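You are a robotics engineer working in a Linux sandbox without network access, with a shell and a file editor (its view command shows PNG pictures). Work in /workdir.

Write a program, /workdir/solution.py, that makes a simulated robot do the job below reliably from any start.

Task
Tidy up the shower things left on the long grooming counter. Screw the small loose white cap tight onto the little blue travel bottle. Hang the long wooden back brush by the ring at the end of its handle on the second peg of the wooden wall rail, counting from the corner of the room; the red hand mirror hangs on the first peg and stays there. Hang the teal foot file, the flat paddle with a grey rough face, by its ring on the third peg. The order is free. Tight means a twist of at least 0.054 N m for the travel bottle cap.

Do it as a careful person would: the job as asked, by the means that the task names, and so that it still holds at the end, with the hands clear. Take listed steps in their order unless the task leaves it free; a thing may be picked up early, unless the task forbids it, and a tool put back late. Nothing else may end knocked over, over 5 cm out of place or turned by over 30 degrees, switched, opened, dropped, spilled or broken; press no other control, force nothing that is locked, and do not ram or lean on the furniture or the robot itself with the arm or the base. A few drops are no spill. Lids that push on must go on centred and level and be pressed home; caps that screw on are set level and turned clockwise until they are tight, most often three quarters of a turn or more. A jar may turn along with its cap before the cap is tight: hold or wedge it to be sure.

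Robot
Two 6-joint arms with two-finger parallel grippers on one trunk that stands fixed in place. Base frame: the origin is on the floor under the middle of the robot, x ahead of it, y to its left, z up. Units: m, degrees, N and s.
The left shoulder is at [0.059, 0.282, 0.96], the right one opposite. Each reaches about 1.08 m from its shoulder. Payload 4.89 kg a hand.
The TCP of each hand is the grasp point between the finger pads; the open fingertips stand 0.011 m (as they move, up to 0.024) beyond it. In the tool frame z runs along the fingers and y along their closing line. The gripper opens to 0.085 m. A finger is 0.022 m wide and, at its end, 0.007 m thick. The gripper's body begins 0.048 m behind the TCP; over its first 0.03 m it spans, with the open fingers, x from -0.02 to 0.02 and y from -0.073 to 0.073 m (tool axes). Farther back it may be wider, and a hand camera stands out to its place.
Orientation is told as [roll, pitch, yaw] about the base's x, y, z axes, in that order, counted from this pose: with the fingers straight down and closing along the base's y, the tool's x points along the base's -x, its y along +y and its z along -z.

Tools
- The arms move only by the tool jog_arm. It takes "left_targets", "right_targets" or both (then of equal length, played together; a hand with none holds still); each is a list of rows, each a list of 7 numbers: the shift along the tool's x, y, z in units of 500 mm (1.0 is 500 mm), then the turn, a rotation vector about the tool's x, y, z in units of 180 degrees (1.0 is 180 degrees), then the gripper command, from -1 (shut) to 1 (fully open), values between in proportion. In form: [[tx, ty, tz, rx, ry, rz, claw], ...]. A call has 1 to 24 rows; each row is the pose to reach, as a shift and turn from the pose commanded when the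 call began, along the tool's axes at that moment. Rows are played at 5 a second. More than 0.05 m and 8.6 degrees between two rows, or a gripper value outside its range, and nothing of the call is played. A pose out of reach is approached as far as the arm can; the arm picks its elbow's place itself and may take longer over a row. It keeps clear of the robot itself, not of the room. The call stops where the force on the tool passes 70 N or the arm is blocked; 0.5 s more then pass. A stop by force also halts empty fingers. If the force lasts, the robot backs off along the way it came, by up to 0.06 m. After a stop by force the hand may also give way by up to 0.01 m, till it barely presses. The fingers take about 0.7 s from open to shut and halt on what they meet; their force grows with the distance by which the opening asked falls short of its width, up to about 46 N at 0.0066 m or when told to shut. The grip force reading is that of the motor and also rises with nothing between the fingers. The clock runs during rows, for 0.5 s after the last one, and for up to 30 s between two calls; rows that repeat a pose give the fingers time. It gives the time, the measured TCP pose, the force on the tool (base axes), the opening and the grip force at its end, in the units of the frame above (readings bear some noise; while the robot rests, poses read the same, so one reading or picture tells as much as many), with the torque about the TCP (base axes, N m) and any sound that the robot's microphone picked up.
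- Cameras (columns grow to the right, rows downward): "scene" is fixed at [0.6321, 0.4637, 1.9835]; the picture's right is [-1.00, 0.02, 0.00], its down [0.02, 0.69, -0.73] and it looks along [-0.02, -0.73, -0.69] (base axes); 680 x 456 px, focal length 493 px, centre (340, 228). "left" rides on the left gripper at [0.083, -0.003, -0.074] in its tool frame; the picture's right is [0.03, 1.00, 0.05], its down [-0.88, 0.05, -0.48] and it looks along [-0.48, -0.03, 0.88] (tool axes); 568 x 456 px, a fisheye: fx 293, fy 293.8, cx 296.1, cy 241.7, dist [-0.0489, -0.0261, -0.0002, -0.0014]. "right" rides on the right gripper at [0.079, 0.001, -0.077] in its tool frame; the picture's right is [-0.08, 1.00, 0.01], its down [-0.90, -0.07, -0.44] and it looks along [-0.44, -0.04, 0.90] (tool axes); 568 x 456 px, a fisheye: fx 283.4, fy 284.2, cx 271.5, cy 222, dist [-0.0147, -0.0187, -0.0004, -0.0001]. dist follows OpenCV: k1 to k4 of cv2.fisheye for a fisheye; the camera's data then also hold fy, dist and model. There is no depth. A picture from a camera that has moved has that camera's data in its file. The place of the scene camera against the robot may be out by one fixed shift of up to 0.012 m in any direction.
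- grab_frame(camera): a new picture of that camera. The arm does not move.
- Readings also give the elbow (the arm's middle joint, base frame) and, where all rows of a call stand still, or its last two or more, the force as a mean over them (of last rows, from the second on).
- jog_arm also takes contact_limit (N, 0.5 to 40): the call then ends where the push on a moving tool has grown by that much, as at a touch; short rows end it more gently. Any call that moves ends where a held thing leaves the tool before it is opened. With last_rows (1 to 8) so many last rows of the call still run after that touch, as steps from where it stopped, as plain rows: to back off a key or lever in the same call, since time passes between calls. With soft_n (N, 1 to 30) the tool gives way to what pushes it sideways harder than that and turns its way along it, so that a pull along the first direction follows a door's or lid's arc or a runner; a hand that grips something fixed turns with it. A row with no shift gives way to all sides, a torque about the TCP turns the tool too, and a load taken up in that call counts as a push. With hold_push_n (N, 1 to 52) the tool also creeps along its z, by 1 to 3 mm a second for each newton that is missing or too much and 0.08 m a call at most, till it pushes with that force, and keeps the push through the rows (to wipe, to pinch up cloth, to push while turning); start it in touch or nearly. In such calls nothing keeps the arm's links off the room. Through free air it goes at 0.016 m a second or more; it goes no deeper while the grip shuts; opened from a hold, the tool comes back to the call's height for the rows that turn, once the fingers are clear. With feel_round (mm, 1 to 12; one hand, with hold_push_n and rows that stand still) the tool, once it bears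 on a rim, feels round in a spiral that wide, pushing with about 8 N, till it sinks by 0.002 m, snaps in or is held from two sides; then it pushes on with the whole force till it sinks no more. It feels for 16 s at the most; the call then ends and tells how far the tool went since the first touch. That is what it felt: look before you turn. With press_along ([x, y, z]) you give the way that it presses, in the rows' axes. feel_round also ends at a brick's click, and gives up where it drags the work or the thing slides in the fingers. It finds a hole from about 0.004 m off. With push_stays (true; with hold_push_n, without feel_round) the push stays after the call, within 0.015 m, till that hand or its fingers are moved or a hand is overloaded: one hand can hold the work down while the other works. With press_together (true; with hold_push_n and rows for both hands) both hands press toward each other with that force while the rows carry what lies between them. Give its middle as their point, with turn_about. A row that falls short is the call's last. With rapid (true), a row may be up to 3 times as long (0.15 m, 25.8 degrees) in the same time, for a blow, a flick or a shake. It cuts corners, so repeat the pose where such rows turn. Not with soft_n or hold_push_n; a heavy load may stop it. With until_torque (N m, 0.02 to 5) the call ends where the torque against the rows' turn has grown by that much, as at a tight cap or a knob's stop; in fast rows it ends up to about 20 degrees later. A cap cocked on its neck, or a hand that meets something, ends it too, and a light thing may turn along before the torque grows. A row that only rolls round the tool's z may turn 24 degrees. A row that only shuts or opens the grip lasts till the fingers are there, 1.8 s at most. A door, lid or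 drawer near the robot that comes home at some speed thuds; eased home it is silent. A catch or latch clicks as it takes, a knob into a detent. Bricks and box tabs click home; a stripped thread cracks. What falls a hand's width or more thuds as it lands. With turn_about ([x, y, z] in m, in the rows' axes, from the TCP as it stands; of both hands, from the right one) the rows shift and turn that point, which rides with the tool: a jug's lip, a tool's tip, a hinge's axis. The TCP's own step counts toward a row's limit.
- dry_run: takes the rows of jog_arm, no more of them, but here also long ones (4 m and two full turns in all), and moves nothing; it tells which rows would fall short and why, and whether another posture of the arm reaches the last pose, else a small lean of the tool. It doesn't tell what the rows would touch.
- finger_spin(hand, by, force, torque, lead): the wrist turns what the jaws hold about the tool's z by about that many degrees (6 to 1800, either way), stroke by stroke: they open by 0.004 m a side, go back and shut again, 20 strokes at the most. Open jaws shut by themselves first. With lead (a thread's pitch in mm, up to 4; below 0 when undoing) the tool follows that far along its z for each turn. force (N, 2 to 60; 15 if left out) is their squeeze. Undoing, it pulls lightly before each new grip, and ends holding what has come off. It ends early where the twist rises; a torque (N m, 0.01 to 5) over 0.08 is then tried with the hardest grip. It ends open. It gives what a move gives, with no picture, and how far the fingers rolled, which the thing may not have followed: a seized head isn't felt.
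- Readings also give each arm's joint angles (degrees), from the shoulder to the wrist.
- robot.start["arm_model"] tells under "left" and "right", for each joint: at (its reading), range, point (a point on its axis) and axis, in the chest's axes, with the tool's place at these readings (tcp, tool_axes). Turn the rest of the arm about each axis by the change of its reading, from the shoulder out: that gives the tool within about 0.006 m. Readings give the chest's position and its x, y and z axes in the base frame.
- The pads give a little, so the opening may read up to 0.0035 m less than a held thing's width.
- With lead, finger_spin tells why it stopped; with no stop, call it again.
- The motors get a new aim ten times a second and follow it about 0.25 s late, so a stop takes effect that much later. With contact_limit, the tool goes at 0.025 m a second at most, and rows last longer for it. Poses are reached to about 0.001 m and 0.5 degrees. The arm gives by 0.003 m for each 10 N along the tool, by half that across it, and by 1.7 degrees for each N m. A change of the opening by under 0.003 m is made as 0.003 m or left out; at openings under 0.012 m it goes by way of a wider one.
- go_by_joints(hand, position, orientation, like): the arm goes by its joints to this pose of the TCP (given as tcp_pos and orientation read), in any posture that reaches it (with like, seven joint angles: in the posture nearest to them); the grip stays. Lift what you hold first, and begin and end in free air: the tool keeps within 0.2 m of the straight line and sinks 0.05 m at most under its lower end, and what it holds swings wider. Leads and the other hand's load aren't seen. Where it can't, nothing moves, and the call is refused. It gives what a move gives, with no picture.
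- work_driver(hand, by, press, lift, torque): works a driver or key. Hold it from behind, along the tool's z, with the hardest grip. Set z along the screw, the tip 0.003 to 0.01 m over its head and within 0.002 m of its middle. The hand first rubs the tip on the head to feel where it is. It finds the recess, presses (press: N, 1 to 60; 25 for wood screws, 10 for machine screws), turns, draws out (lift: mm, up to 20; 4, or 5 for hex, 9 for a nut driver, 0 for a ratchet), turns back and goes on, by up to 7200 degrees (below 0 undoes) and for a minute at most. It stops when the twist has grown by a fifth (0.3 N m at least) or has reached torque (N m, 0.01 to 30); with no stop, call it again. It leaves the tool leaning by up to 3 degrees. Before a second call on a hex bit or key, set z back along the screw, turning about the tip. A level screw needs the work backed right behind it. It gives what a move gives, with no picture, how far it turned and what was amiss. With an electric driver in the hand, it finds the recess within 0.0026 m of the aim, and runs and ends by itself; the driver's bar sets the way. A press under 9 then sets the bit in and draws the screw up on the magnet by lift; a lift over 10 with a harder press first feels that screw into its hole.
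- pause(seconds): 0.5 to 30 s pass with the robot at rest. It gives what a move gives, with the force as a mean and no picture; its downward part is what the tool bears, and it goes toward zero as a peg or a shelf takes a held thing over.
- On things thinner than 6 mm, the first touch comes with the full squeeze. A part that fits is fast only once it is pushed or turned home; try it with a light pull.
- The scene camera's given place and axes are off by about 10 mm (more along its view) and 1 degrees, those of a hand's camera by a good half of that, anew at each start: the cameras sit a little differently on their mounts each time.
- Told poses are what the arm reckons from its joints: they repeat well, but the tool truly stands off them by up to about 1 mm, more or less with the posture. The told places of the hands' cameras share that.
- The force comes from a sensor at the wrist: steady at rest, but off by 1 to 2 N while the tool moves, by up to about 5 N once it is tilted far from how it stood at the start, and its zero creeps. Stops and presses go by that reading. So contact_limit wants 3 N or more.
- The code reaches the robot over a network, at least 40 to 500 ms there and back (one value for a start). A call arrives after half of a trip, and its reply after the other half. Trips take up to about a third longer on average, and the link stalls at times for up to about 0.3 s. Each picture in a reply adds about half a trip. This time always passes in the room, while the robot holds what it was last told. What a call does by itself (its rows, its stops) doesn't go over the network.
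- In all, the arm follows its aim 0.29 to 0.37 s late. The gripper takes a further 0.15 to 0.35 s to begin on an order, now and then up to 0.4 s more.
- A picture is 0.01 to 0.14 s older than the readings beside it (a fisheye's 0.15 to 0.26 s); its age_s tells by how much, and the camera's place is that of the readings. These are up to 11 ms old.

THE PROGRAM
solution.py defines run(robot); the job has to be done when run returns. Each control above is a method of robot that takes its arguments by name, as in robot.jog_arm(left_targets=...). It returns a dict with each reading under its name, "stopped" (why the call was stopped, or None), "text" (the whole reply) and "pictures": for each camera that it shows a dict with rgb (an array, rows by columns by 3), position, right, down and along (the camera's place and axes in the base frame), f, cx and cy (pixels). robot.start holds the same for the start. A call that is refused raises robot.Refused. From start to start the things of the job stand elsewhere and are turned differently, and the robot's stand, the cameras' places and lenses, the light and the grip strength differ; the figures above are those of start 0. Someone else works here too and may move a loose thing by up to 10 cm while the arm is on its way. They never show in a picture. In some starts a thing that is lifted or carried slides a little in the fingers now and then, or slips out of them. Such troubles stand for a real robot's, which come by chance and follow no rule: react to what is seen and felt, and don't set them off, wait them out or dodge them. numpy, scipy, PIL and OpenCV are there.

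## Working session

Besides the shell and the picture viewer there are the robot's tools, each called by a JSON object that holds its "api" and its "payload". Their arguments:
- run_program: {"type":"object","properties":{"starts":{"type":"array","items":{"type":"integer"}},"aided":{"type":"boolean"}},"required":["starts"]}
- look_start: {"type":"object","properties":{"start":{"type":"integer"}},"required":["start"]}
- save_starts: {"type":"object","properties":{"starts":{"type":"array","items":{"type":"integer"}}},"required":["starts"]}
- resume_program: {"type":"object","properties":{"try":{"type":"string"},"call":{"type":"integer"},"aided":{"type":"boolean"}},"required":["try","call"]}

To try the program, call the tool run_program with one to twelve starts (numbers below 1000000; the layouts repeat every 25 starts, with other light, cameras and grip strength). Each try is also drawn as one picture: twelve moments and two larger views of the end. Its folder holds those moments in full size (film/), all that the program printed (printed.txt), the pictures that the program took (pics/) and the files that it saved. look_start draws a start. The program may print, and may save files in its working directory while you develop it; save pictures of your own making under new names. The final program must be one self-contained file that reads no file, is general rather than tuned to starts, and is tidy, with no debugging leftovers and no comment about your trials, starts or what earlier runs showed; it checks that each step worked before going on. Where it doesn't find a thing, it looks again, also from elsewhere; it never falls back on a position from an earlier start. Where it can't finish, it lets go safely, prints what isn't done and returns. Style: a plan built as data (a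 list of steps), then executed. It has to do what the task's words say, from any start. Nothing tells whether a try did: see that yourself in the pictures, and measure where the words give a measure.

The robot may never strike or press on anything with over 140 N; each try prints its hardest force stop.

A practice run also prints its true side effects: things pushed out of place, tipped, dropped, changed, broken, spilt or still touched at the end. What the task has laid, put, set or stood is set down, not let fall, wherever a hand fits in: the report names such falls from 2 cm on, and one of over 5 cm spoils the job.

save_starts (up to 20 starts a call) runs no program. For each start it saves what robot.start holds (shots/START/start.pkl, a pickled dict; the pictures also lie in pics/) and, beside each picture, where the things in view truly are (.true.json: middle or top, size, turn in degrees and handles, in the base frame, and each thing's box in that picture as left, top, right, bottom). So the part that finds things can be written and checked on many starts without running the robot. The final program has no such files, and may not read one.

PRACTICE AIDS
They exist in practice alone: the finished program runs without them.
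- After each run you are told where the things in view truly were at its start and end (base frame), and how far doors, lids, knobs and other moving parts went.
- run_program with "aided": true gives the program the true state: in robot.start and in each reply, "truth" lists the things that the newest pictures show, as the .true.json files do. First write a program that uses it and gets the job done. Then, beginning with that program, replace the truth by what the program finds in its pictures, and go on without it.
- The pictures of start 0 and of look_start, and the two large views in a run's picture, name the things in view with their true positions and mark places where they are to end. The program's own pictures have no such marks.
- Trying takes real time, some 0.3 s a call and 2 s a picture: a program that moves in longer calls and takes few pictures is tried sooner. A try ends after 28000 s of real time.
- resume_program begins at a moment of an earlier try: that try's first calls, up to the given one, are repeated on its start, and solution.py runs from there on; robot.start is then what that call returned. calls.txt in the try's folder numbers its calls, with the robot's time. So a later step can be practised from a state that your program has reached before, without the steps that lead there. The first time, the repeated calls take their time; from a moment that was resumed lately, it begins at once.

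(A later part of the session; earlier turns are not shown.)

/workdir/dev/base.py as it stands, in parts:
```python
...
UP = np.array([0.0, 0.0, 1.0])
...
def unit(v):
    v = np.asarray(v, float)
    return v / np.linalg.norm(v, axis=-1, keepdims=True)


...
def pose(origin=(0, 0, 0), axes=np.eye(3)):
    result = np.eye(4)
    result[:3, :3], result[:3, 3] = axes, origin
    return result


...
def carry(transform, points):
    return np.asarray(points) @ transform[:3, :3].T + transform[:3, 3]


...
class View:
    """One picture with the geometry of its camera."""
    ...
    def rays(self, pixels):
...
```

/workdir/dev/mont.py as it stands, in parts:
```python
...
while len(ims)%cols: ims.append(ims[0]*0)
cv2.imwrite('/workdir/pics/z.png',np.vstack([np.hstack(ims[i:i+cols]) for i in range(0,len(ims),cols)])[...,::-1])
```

View /workdir/pics/z1.png

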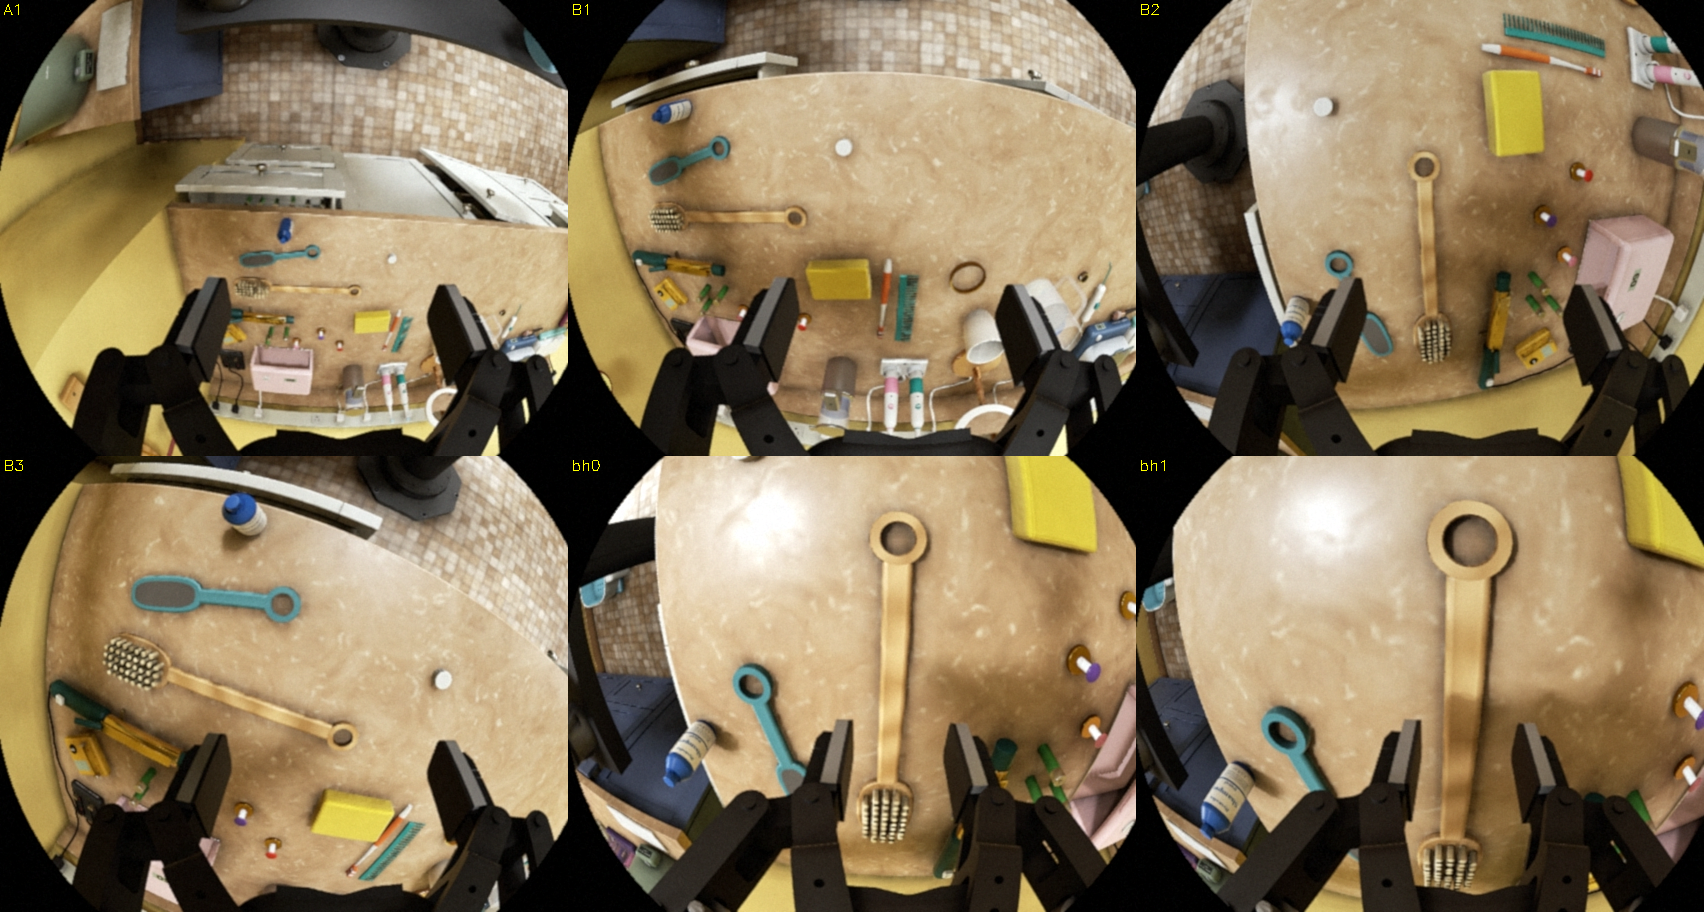

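View /workdir/pics/z2.png

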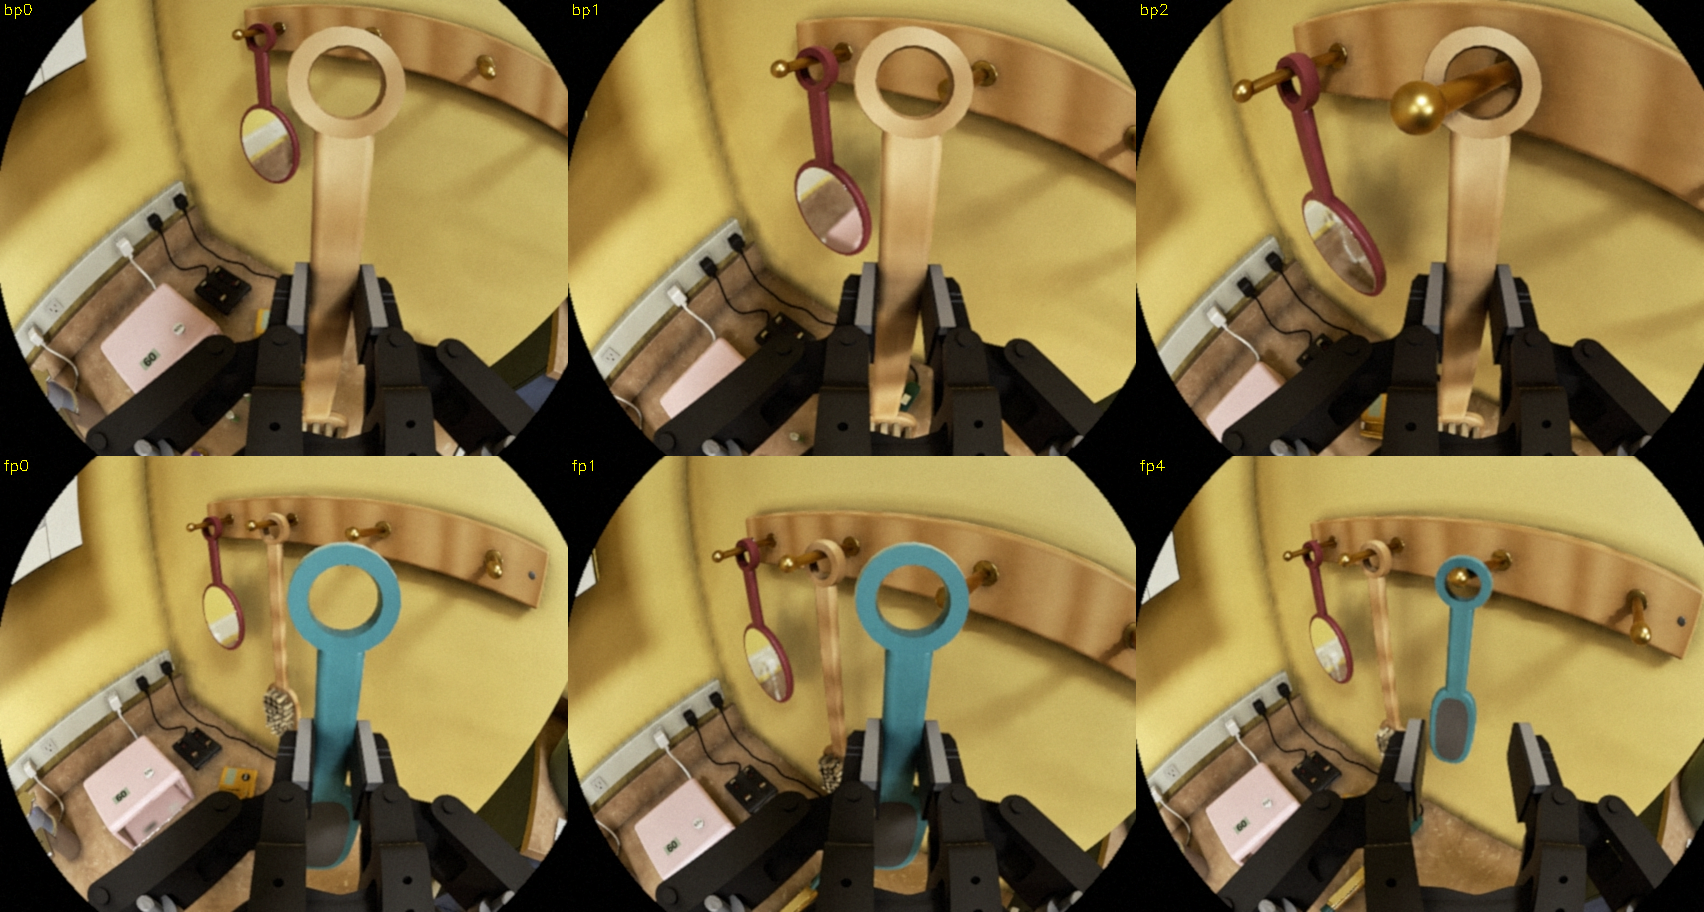

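View /workdir/pics/z3.png

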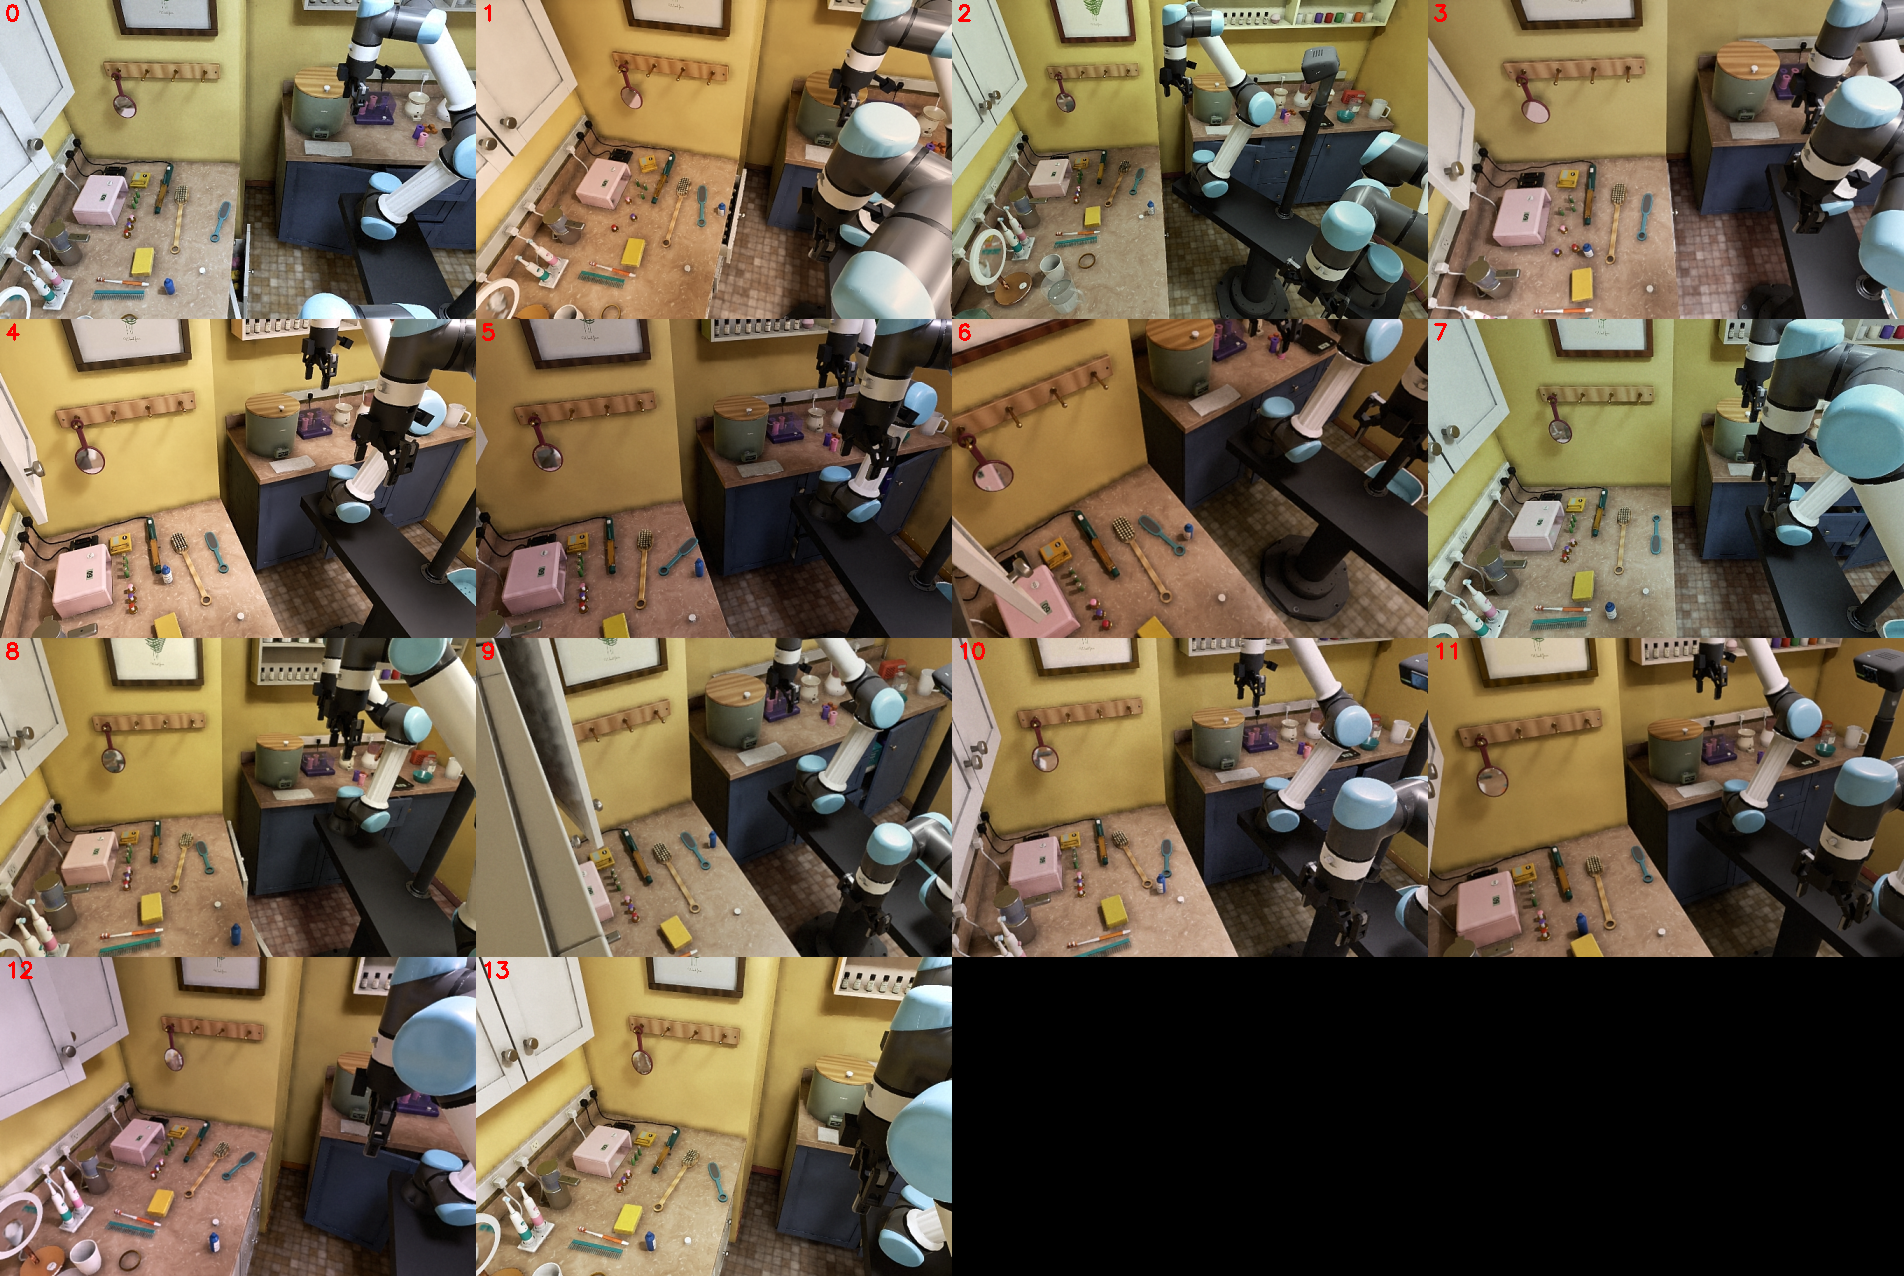

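```bash
cd /workdir/dev && cat > tr.py <<'E'
from base import *
import pickle, json, glob
def truth(s):
    out={}
    for f in sorted(glob.glob(f'/workdir/shots/{s}/pics/*.true.json')):
        d=json.load(open(f))
        for t in (d if isinstance(d,list) else d.get('things',d.get('truth'))): out[t['name']]=t
    return out
def get(T,k): return next((v for n,v in T.items() if k in n),None)
def room_of(T):
    p2,p3=np.array(get(T,'second')['top']),np.array(get(T,'third')['top']); z0=get(T,'back brush')['foot_top_z'][0]
    a=unit(p2-p3); n=np.cross(UP,a); o=p2-0.33*a-0.05*n; o[2]=z0
    return pose(o,np.column_stack([a,n,UP]))
if __name__=='__main__':
    np.set_printoptions(precision=3,suppress=True,linewidth=200)
    for s in range(14):
        T=truth(s); room=room_of(T); S=pickle.load(open(f'/workdir/shots/{s}/start.pkl','rb')); I=np.linalg.inv(room)
        print(s,'o',room[:3,3],'yaw %.0f'%np.degrees(np.arctan2(room[1,0],room[0,0])),'R',np.array(S['right_tcp_pos']),S['right_orientation'],carry(I,S['right_tcp_pos']),'L',np.array(S['left_tcp_pos']),'root',carry(I,[0.06,-0.42,0.96]),'Lroot',carry(I,[0.06,0.42,0.96]))
    print(list(truth(0)))
    for n,t in truth(9).items(): print(t)
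E
python3 tr.py; python3 - <<'E'
import cv2,numpy as np,pickle
ims=[]
for s in range(14):
    S=pickle.load(open(f'/workdir/shots/{s}/start.pkl','rb'))
    for c in ('right','left'):
        im=cv2.resize(S['pictures'][c]['rgb'],None,fx=0.55,fy=0.55,interpolation=cv2.INTER_AREA); cv2.putText(im,str(s)+c[0],(5,20),0,0.7,(255,0,0),2); ims.append(im)
ims+= [ims[0]*0]*2
cv2.imwrite('/workdir/pics/z3.png',np.vstack([np.hstack(ims[i:i+6]) for i in range(0,30,6)])[...,::-1])
E
```

```text
0 o [ 0.629 -0.708  0.858] yaw -4 R [ 0.295 -0.372  1.411] [0.0, 0.1, -0.1] [-0.358  0.31   0.553] L [0.513 0.282 1.23 ] root [-0.589  0.245  0.102] Lroot [-0.65   1.083  0.102]
1 o [ 0.603 -0.588  0.868] yaw -1 R [ 0.315 -0.353  1.422] [0.1, 0.0, 0.1] [-0.292  0.23   0.554] L [0.388 0.015 1.422] root [-0.546  0.158  0.092] Lroot [-0.561  0.998  0.092]
2 o [ 0.034 -0.82   0.867] yaw -39 R [ 0.271 -0.389  1.421] [0.0, 0.0, 0.0] [-0.091  0.483  0.554] L [0.513 0.282 1.23 ] root [-0.234  0.325  0.093] Lroot [-0.768  0.973  0.093]
3 o [ 0.652 -0.552  0.865] yaw 4 R [ 0.308 -0.236  1.419] [0.0, 0.0, 0.0] [-0.323  0.337  0.554] L [0.388 0.016 1.419] root [-0.582  0.169  0.095] Lroot [-0.529  1.007  0.095]
4 o [ 0.566 -0.616  0.857] yaw 0 R [ 0.297 -0.37   1.446] [0.0, 0.0, 0.0] [-0.269  0.246  0.589] L [0.387 0.02  1.412] root [-0.506  0.196  0.103] Lroot [-0.506  1.036  0.103]
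5 o [ 0.696 -0.593  0.86 ] yaw 2 R [ 0.296 -0.251  1.459] [0.0, -0.1, 0.1] [-0.387  0.357  0.599] L [0.387 0.026 1.414] root [-0.629  0.196  0.1  ] Lroot [-0.599  1.035  0.1  ]
6 o [ 0.525 -0.644  0.851] yaw -6 R [ 0.315 -0.354  1.429] [-0.1, -0.1, 0.0] [-0.237  0.267  0.578] L [ 0.388 -0.001  1.405] root [-0.485  0.176  0.109] Lroot [-0.569  1.012  0.109]
7 o [ 0.548 -0.655  0.853] yaw -1 R [ 0.327 -0.344  1.407] [-0.1, -0.1, 0.0] [-0.227  0.307  0.554] L [ 0.388 -0.003  1.406] root [-0.492  0.226  0.107] Lroot [-0.508  1.066  0.107]
8 o [ 0.688 -0.489  0.861] yaw 7 R [ 0.334 -0.198  1.415] [0.0, 0.0, -0.1] [-0.317  0.331  0.554] L [0.384 0.059 1.415] root [-0.616  0.143  0.099] Lroot [-0.516  0.977  0.099]
9 o [ 0.539 -0.608  0.862] yaw -1 R [ 0.322 -0.348  1.416] [0.0, -0.1, 0.0] [-0.222  0.256  0.554] L [0.512 0.282 1.23 ] root [-0.482  0.179  0.098] Lroot [-0.498  1.019  0.098]
10 o [ 0.492 -0.693  0.864] yaw -6 R [ 0.277 -0.384  1.418] [0.0, 0.0, 0.0] [-0.247  0.283  0.554] L [0.513 0.282 1.229] root [-0.459  0.224  0.096] Lroot [-0.551  1.059  0.096]
11 o [ 0.507 -0.612  0.866] yaw -7 R [ 0.284 -0.379  1.446] [0.0, -0.1, 0.0] [-0.249  0.205  0.58 ] L [0.513 0.282 1.23 ] root [-0.467  0.138  0.094] Lroot [-0.565  0.972  0.094]
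12 o [ 0.72  -0.574  0.852] yaw 5 R [ 0.316 -0.225  1.406] [0.0, 0.0, 0.1] [-0.37   0.384  0.554] L [0.383 0.064 1.406] root [-0.643  0.213  0.108] Lroot [-0.567  1.049  0.108]
13 o [ 0.688 -0.709  0.856] yaw 3 R [ 0.29  -0.375  1.41 ] [-0.1, 0.0, 0.1] [-0.382  0.352  0.554] L [ 0.388 -0.007  1.41 ] root [-0.614  0.317  0.104] Lroot [-0.576  1.156  0.104]
['travel shampoo bottle', 'back brush', 'second peg', 'pumice foot file', 'third peg']
{'name': 'travel shampoo bottle', 'centre': [0.569, -0.34, 0.902], 'size': [0.03, 0.03, 0.081], 'yaw': 36.0, 'tilt': 0, 'foot_top_z': [0.862, 0.943], 'box': [332, 275, 344, 301]}
{'name': 'back brush', 'centre': [0.753, -0.274, 0.874], 'size': [0.336, 0.062, 0.025], 'yaw': -89.0, 'tilt': 0, 'foot_top_z': [0.862, 0.887], 'handles': [[0.753, -0.245, 0.866]], 'box': [252, 292, 321, 394]}
{'name': 'second peg', 'top': [0.87, -0.564, 1.346], 'size': [0.008, 0.06], 'yaw': 179.0}
{'name': 'pumice foot file', 'centre': [0.639, -0.348, 0.866], 'size': [0.202, 0.042, 0.009], 'yaw': -89.0, 'tilt': 0, 'foot_top_z': [0.862, 0.871], 'handles': [[0.638, -0.324, 0.866]], 'box': [292, 277, 335, 332]}
{'name': 'third peg', 'top': [0.76, -0.562, 1.346], 'size': [0.008, 0.06], 'yaw': 179.0}
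```

View /workdir/pics/z3.png

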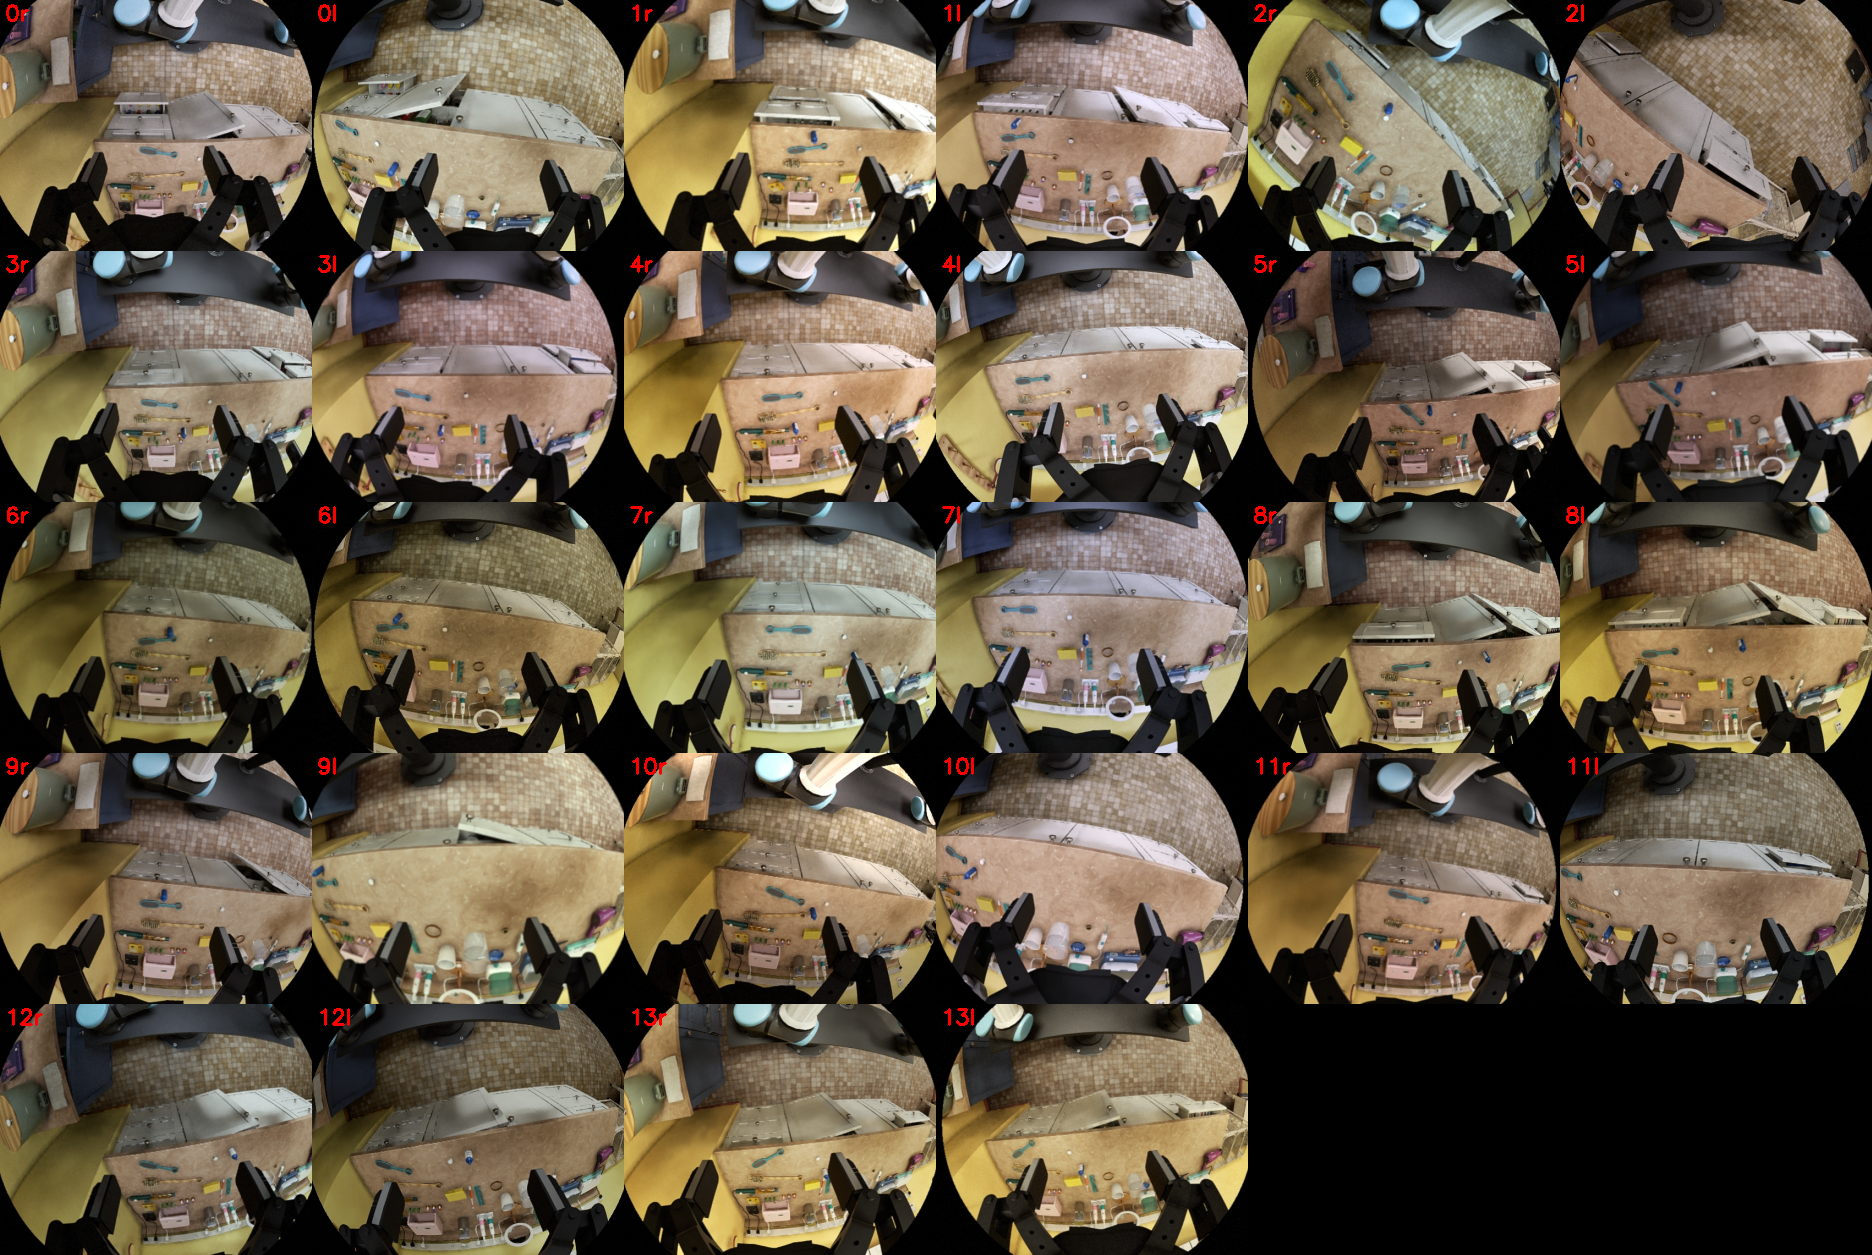

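```bash
cd /workdir/dev && cat > t4.py <<'E'
from tr import *
np.set_printoptions(precision=3,suppress=True,linewidth=200)
ims=[]
for s in (2,12,13,9,6,4):
    T=truth(s); room=room_of(T); S=pickle.load(open(f'/workdir/shots/{s}/start.pkl','rb')); v=View(S['pictures']['scene'])
    print(s,carry(np.linalg.inv(room),v.eye))
    im=cv2.resize(v.rgb[:,:400],None,fx=1.6,fy=1.6,interpolation=cv2.INTER_CUBIC)
    for x in range(0,400,50): cv2.putText(im,str(x),(int(x*1.6),12),0,0.4,(255,0,0)); im[::6,int(x*1.6)]=(255,0,0)
    for y in range(0,456,50): cv2.putText(im,str(y),(0,int(y*1.6)),0,0.4,(255,0,0)); im[int(y*1.6),::6]=(255,0,0)
    ims.append(im)
cv2.imwrite('/workdir/pics/z.png',np.vstack([np.hstack(ims[i:i+3]) for i in range(0,6,3)])[...,::-1])
E
python3 t4.py; cat ../runs/012_start1/printed.txt | head -30
```

```text
2 [-0.027  1.444  1.024]
12 [-0.158  1.148  0.909]
13 [-0.121  1.121  0.942]
9 [0.515 1.23  1.301]
6 [0.361 0.762 1.08 ]
4 [0.24 1.03 0.91]
skip B4
down t 31.8 [0.8072, -0.1901, 0.8919] [0.0, -0.4, -90.3] F [0.6, 0.2, 0.8] M [-0.03, 0.09, 0.01] w 0.0406 0.0 stop None []
grip t 33.4 [0.8072, -0.1901, 0.8924] [0.0, -0.5, -90.3] F [0.3, 0.1, 2.2] M [-0.02, 0.15, 0.04] w 0.0199 72.0 stop None []
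lift t 35.6 [0.7868, -0.1906, 0.9929] [0.0, -0.3, -90.3] F [0.4, 0.1, -0.6] M [0.09, 0.05, -0.01] w 0.0199 71.8 stop None []
     back brush [0.787, -0.261, 0.98] yaw -90.0 tilt 0 [0.967, 0.993] {'handles': [[0.787, -0.232, 0.972]]}
     back brush [0.734, -0.103, 1.015] yaw 89.0 tilt 1 [1.0, 1.03] {'handles': [[0.733, -0.132, 1.007]]}
thread (30, 15, 0) release (30, 10, 0)
front t 48.6 [0.917, -0.4392, 1.2879] [-1.1, 74.7, 118.3] F [1.0, -0.1, 1.1] M [0.22, 0.21, -0.18] w 0.0199 72.3 stop None []
     back brush [0.914, -0.435, 1.218] yaw 118.0 tilt 75 [1.052, 1.384] {'handles': [[0.921, -0.448, 1.244]]}
threaded t 52.7 [0.9145, -0.5087, 1.2758] [-1.2, 74.7, 117.7] F [0.7, 0.1, 2.0] M [0.31, 0.25, -0.15] w 0.0199 71.6 stop None []
upright t 54.1 [0.9176, -0.5151, 1.2705] [-1.4, 79.1, 117.5] F [1.2, 0.0, 1.5] M [0.25, 0.23, -0.2] w 0.0199 71.8 stop None []
lowered t 55.6 [0.9169, -0.5149, 1.2673] [-1.7, 79.3, 117.2] F [0.6, -0.2, 2.2] M [0.22, 0.15, -0.2] w 0.0199 71.5 stop stopped in row 4 (right hand): the force on the tool changed by as much as was asked; the commanded pose now lies on the row's line, as far along as the tool got []
   by [-0.00061876 -0.00036843 -0.00538705]
     back brush [0.917, -0.516, 1.197] yaw 117.0 tilt 80 [1.029, 1.365] {'handles': [[0.923, -0.527, 1.224]]}
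away t 59.4 [0.8747, -0.4379, 1.2842] [-1.6, 79.3, 117.3] F [1.3, -0.1, 2.1] M [0.26, 0.2, -0.22] w 0.0355 0.1 stop None []

     back brush [0.924, -0.541, 1.192] yaw -165.0 tilt 91 [1.022, 1.361] {'handles': [[0.925, -0.548, 1.221]]}
down t 74.5 [0.7037, -0.2815, 0.8917] [0.1, 0.2, -78.2] F [0.4, 0.3, 0.3] M [-0.04, 0.06, 0.0] w 0.0398 0.1 stop None []
grip t 76.0 [0.7036, -0.2815, 0.8922] [0.1, 0.2, -78.2] F [0.7, 0.4, 0.7] M [-0.08, 0.09, 0.0] w 0.0172 71.8 stop None []
lift t 78.2 [0.6834, -0.2806, 0.9926] [0.1, 0.2, -78.2] F [0.5, -0.1, 0.4] M [0.01, 0.08, 0.0] w 0.0172 72.2 stop None []
     pumice foot file [0.689, -0.304, 0.973] yaw -79.0 tilt 0 [0.968, 0.978] {'handles': [[0.684, -0.28, 0.973]]}
     pumice foot file [0.732, -0.149, 1.009] yaw 88.0 tilt 0 [1.004, 1.014] {'handles': [[0.731, -0.174, 1.01]]}
thread (33, 10, 0) release (30, 10, 0)
front t 91.6 [0.8094, -0.4467, 1.3041] [1.1, 80.2, 122.9] F [1.0, -0.1, 2.1] M [0.28, 0.24, -0.18] w 0.0168 71.5 stop None []
     pumice foot file [0.817, -0.461, 1.279] yaw 122.0 tilt 80 [1.178, 1.379] {'handles': [[0.819, -0.464, 1.303]]}
threaded t 94.9 [0.8085, -0.4916, 1.2955] [2.0, 80.2, 123.9] F [2.0, -0.6, 0.8] M [0.23, 0.25, -0.08] w 0.0168 71.7 stop stopped in row 12 (right hand): the force on the tool changed by as much as was asked; the commanded pose now lies on the row's line, as far along as the tool got []
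upright t 96.3 [0.8095, -0.4919, 1.2956] [1.3, 80.1, 122.5] F [2.3, -0.8, 1.3] M [0.36, 0.34, -0.09] w 0.0168 72.0 stop stopped in row 3 (right hand): the force on the tool changed by as much as was asked; the commanded pose now lies on the row's line, as far along as the tool got []
lowered t 97.4 [0.8092, -0.4924, 1.2952] [2.3, 79.9, 123.4] F [3.2, -0.4, 0.0] M [0.32, 0.4, -0.06] w 0.0168 71.5 stop stopped in row 2 (right hand): the force on the tool changed by as much as was asked; the commanded pose now lies on the row's line, as far along as the tool got []
   by [0.00163596 0.02434504 0.00278333]
     pumice foot file [0.817, -0.506, 1.27] yaw 123.0 tilt 80 [1.17, 1.37] {'handles': [[0.819, -0.51, 1.294]]}
```

View /workdir/pics/z.png

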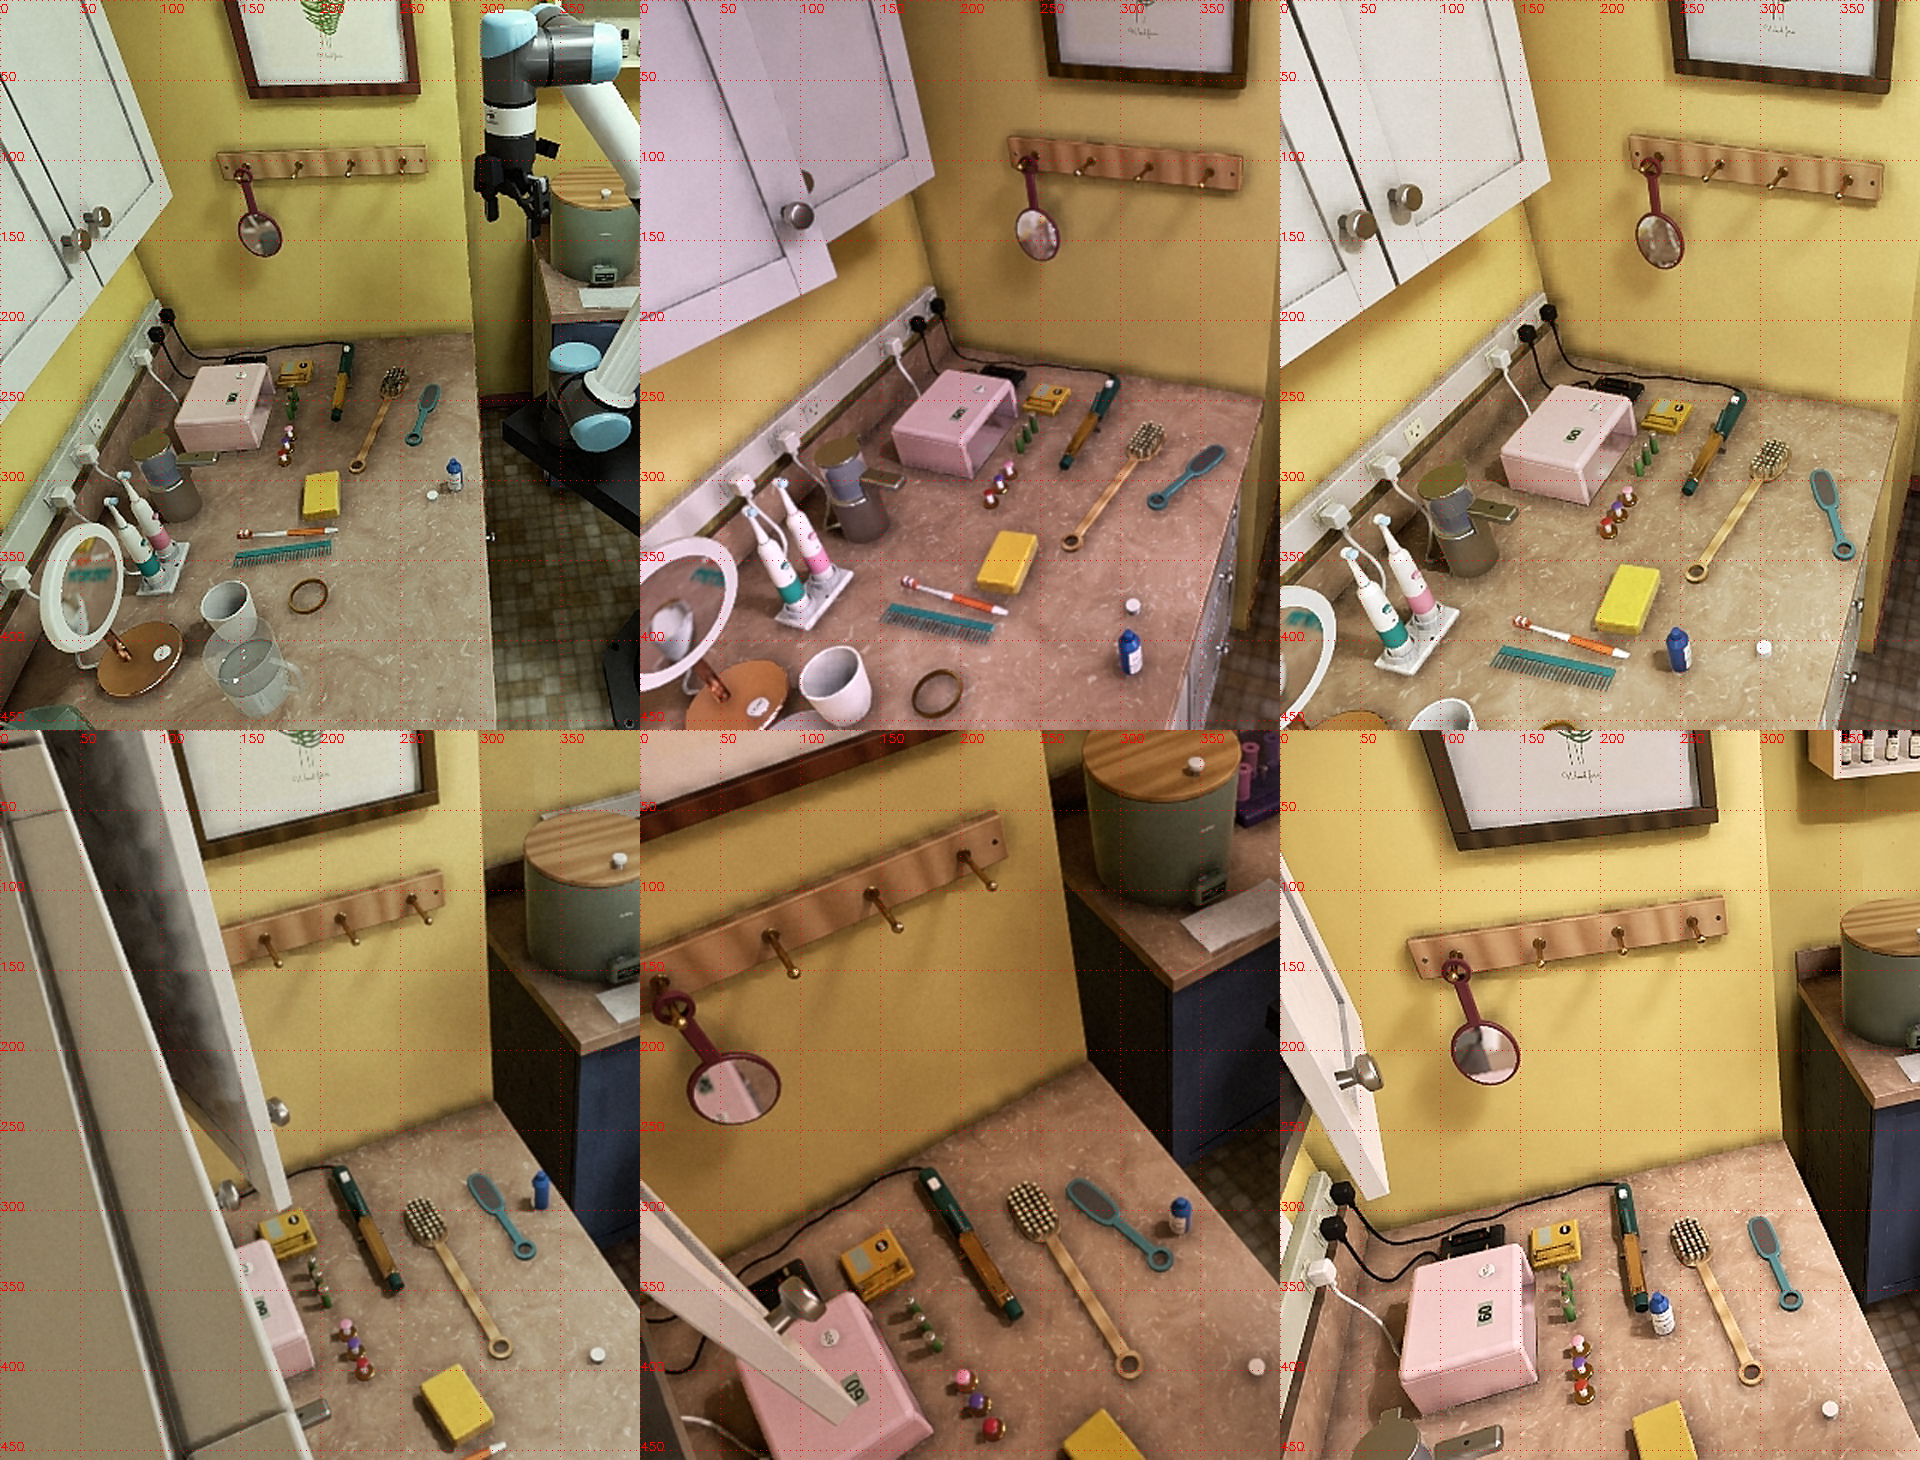

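```bash
cd /workdir/dev && cat > t4.py <<'E'
from tr import *
np.set_printoptions(precision=3,suppress=True,linewidth=200)
def ray(s,px):
    room=room_of(truth(s)); S=pickle.load(open(f'/workdir/shots/{s}/start.pkl','rb')); v=View(S['pictures']['scene']); I=np.linalg.inv(room)
    return carry(I,v.eye),I[:3,:3]@v.rays(px)
def tri(rs):
    A=sum(np.eye(3)-np.outer(d,d) for o,d in rs); return np.linalg.solve(A,sum((np.eye(3)-np.outer(d,d))@o for o,d in rs))
c=tri([ray(2,(107,122)),ray(12,(183,109)),ray(13,(169,112))]); print(c)
m=tri([ray(2,(64,179)),ray(13,(72,179))]); print(m)
for s,p in ((2,(64,179)),(13,(72,179)),(12,(122,173)),(9,(181,296)),(6,(135,426)),(4,(68,288)),(9,(150,272))):
    o,d=ray(s,p); print(s,o+d*(c[2]-o[2])/d[2])
print('corner',tri([ray(2,(295,208)),ray(12,(388,250)),ray(13,(385,258)),ray(9,(308,232)),ray(6,(280,205)),ray(4,(315,257))]))
print('rail r top',tri([ray(2,(266,90)),ray(12,(377,98)),ray(13,(377,103)),ray(9,(276,89)),ray(6,(224,52)),ray(4,(277,105))]))
print('rail l bot',tri([ray(2,(138,112)),ray(12,(231,106)),ray(13,(219,106)),ray(4,(86,156))]))
print('frame',tri([ray(2,(262,60)),ray(12,(378,55)),ray(13,(381,59)),ray(9,(274,46)),ray(4,(273,57))]))
E
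python3 t4.py
```

```text
[0.582 0.133 0.48 ]
[0.56  0.515 0.493]
2 [0.558 0.519 0.48 ]
13 [0.602 0.475 0.48 ]
12 [0.505 0.486 0.48 ]
9 [0.425 0.503 0.48 ]
6 [0.459 0.5   0.48 ]
4 [0.459 0.509 0.48 ]
9 [0.455 0.425 0.48 ]
corner [-0.009  0.016  0.009]
rail r top [0.056 0.02  0.517]
rail l bot [ 0.515 -0.003  0.446]
frame [0.054 0.057 0.633]
```

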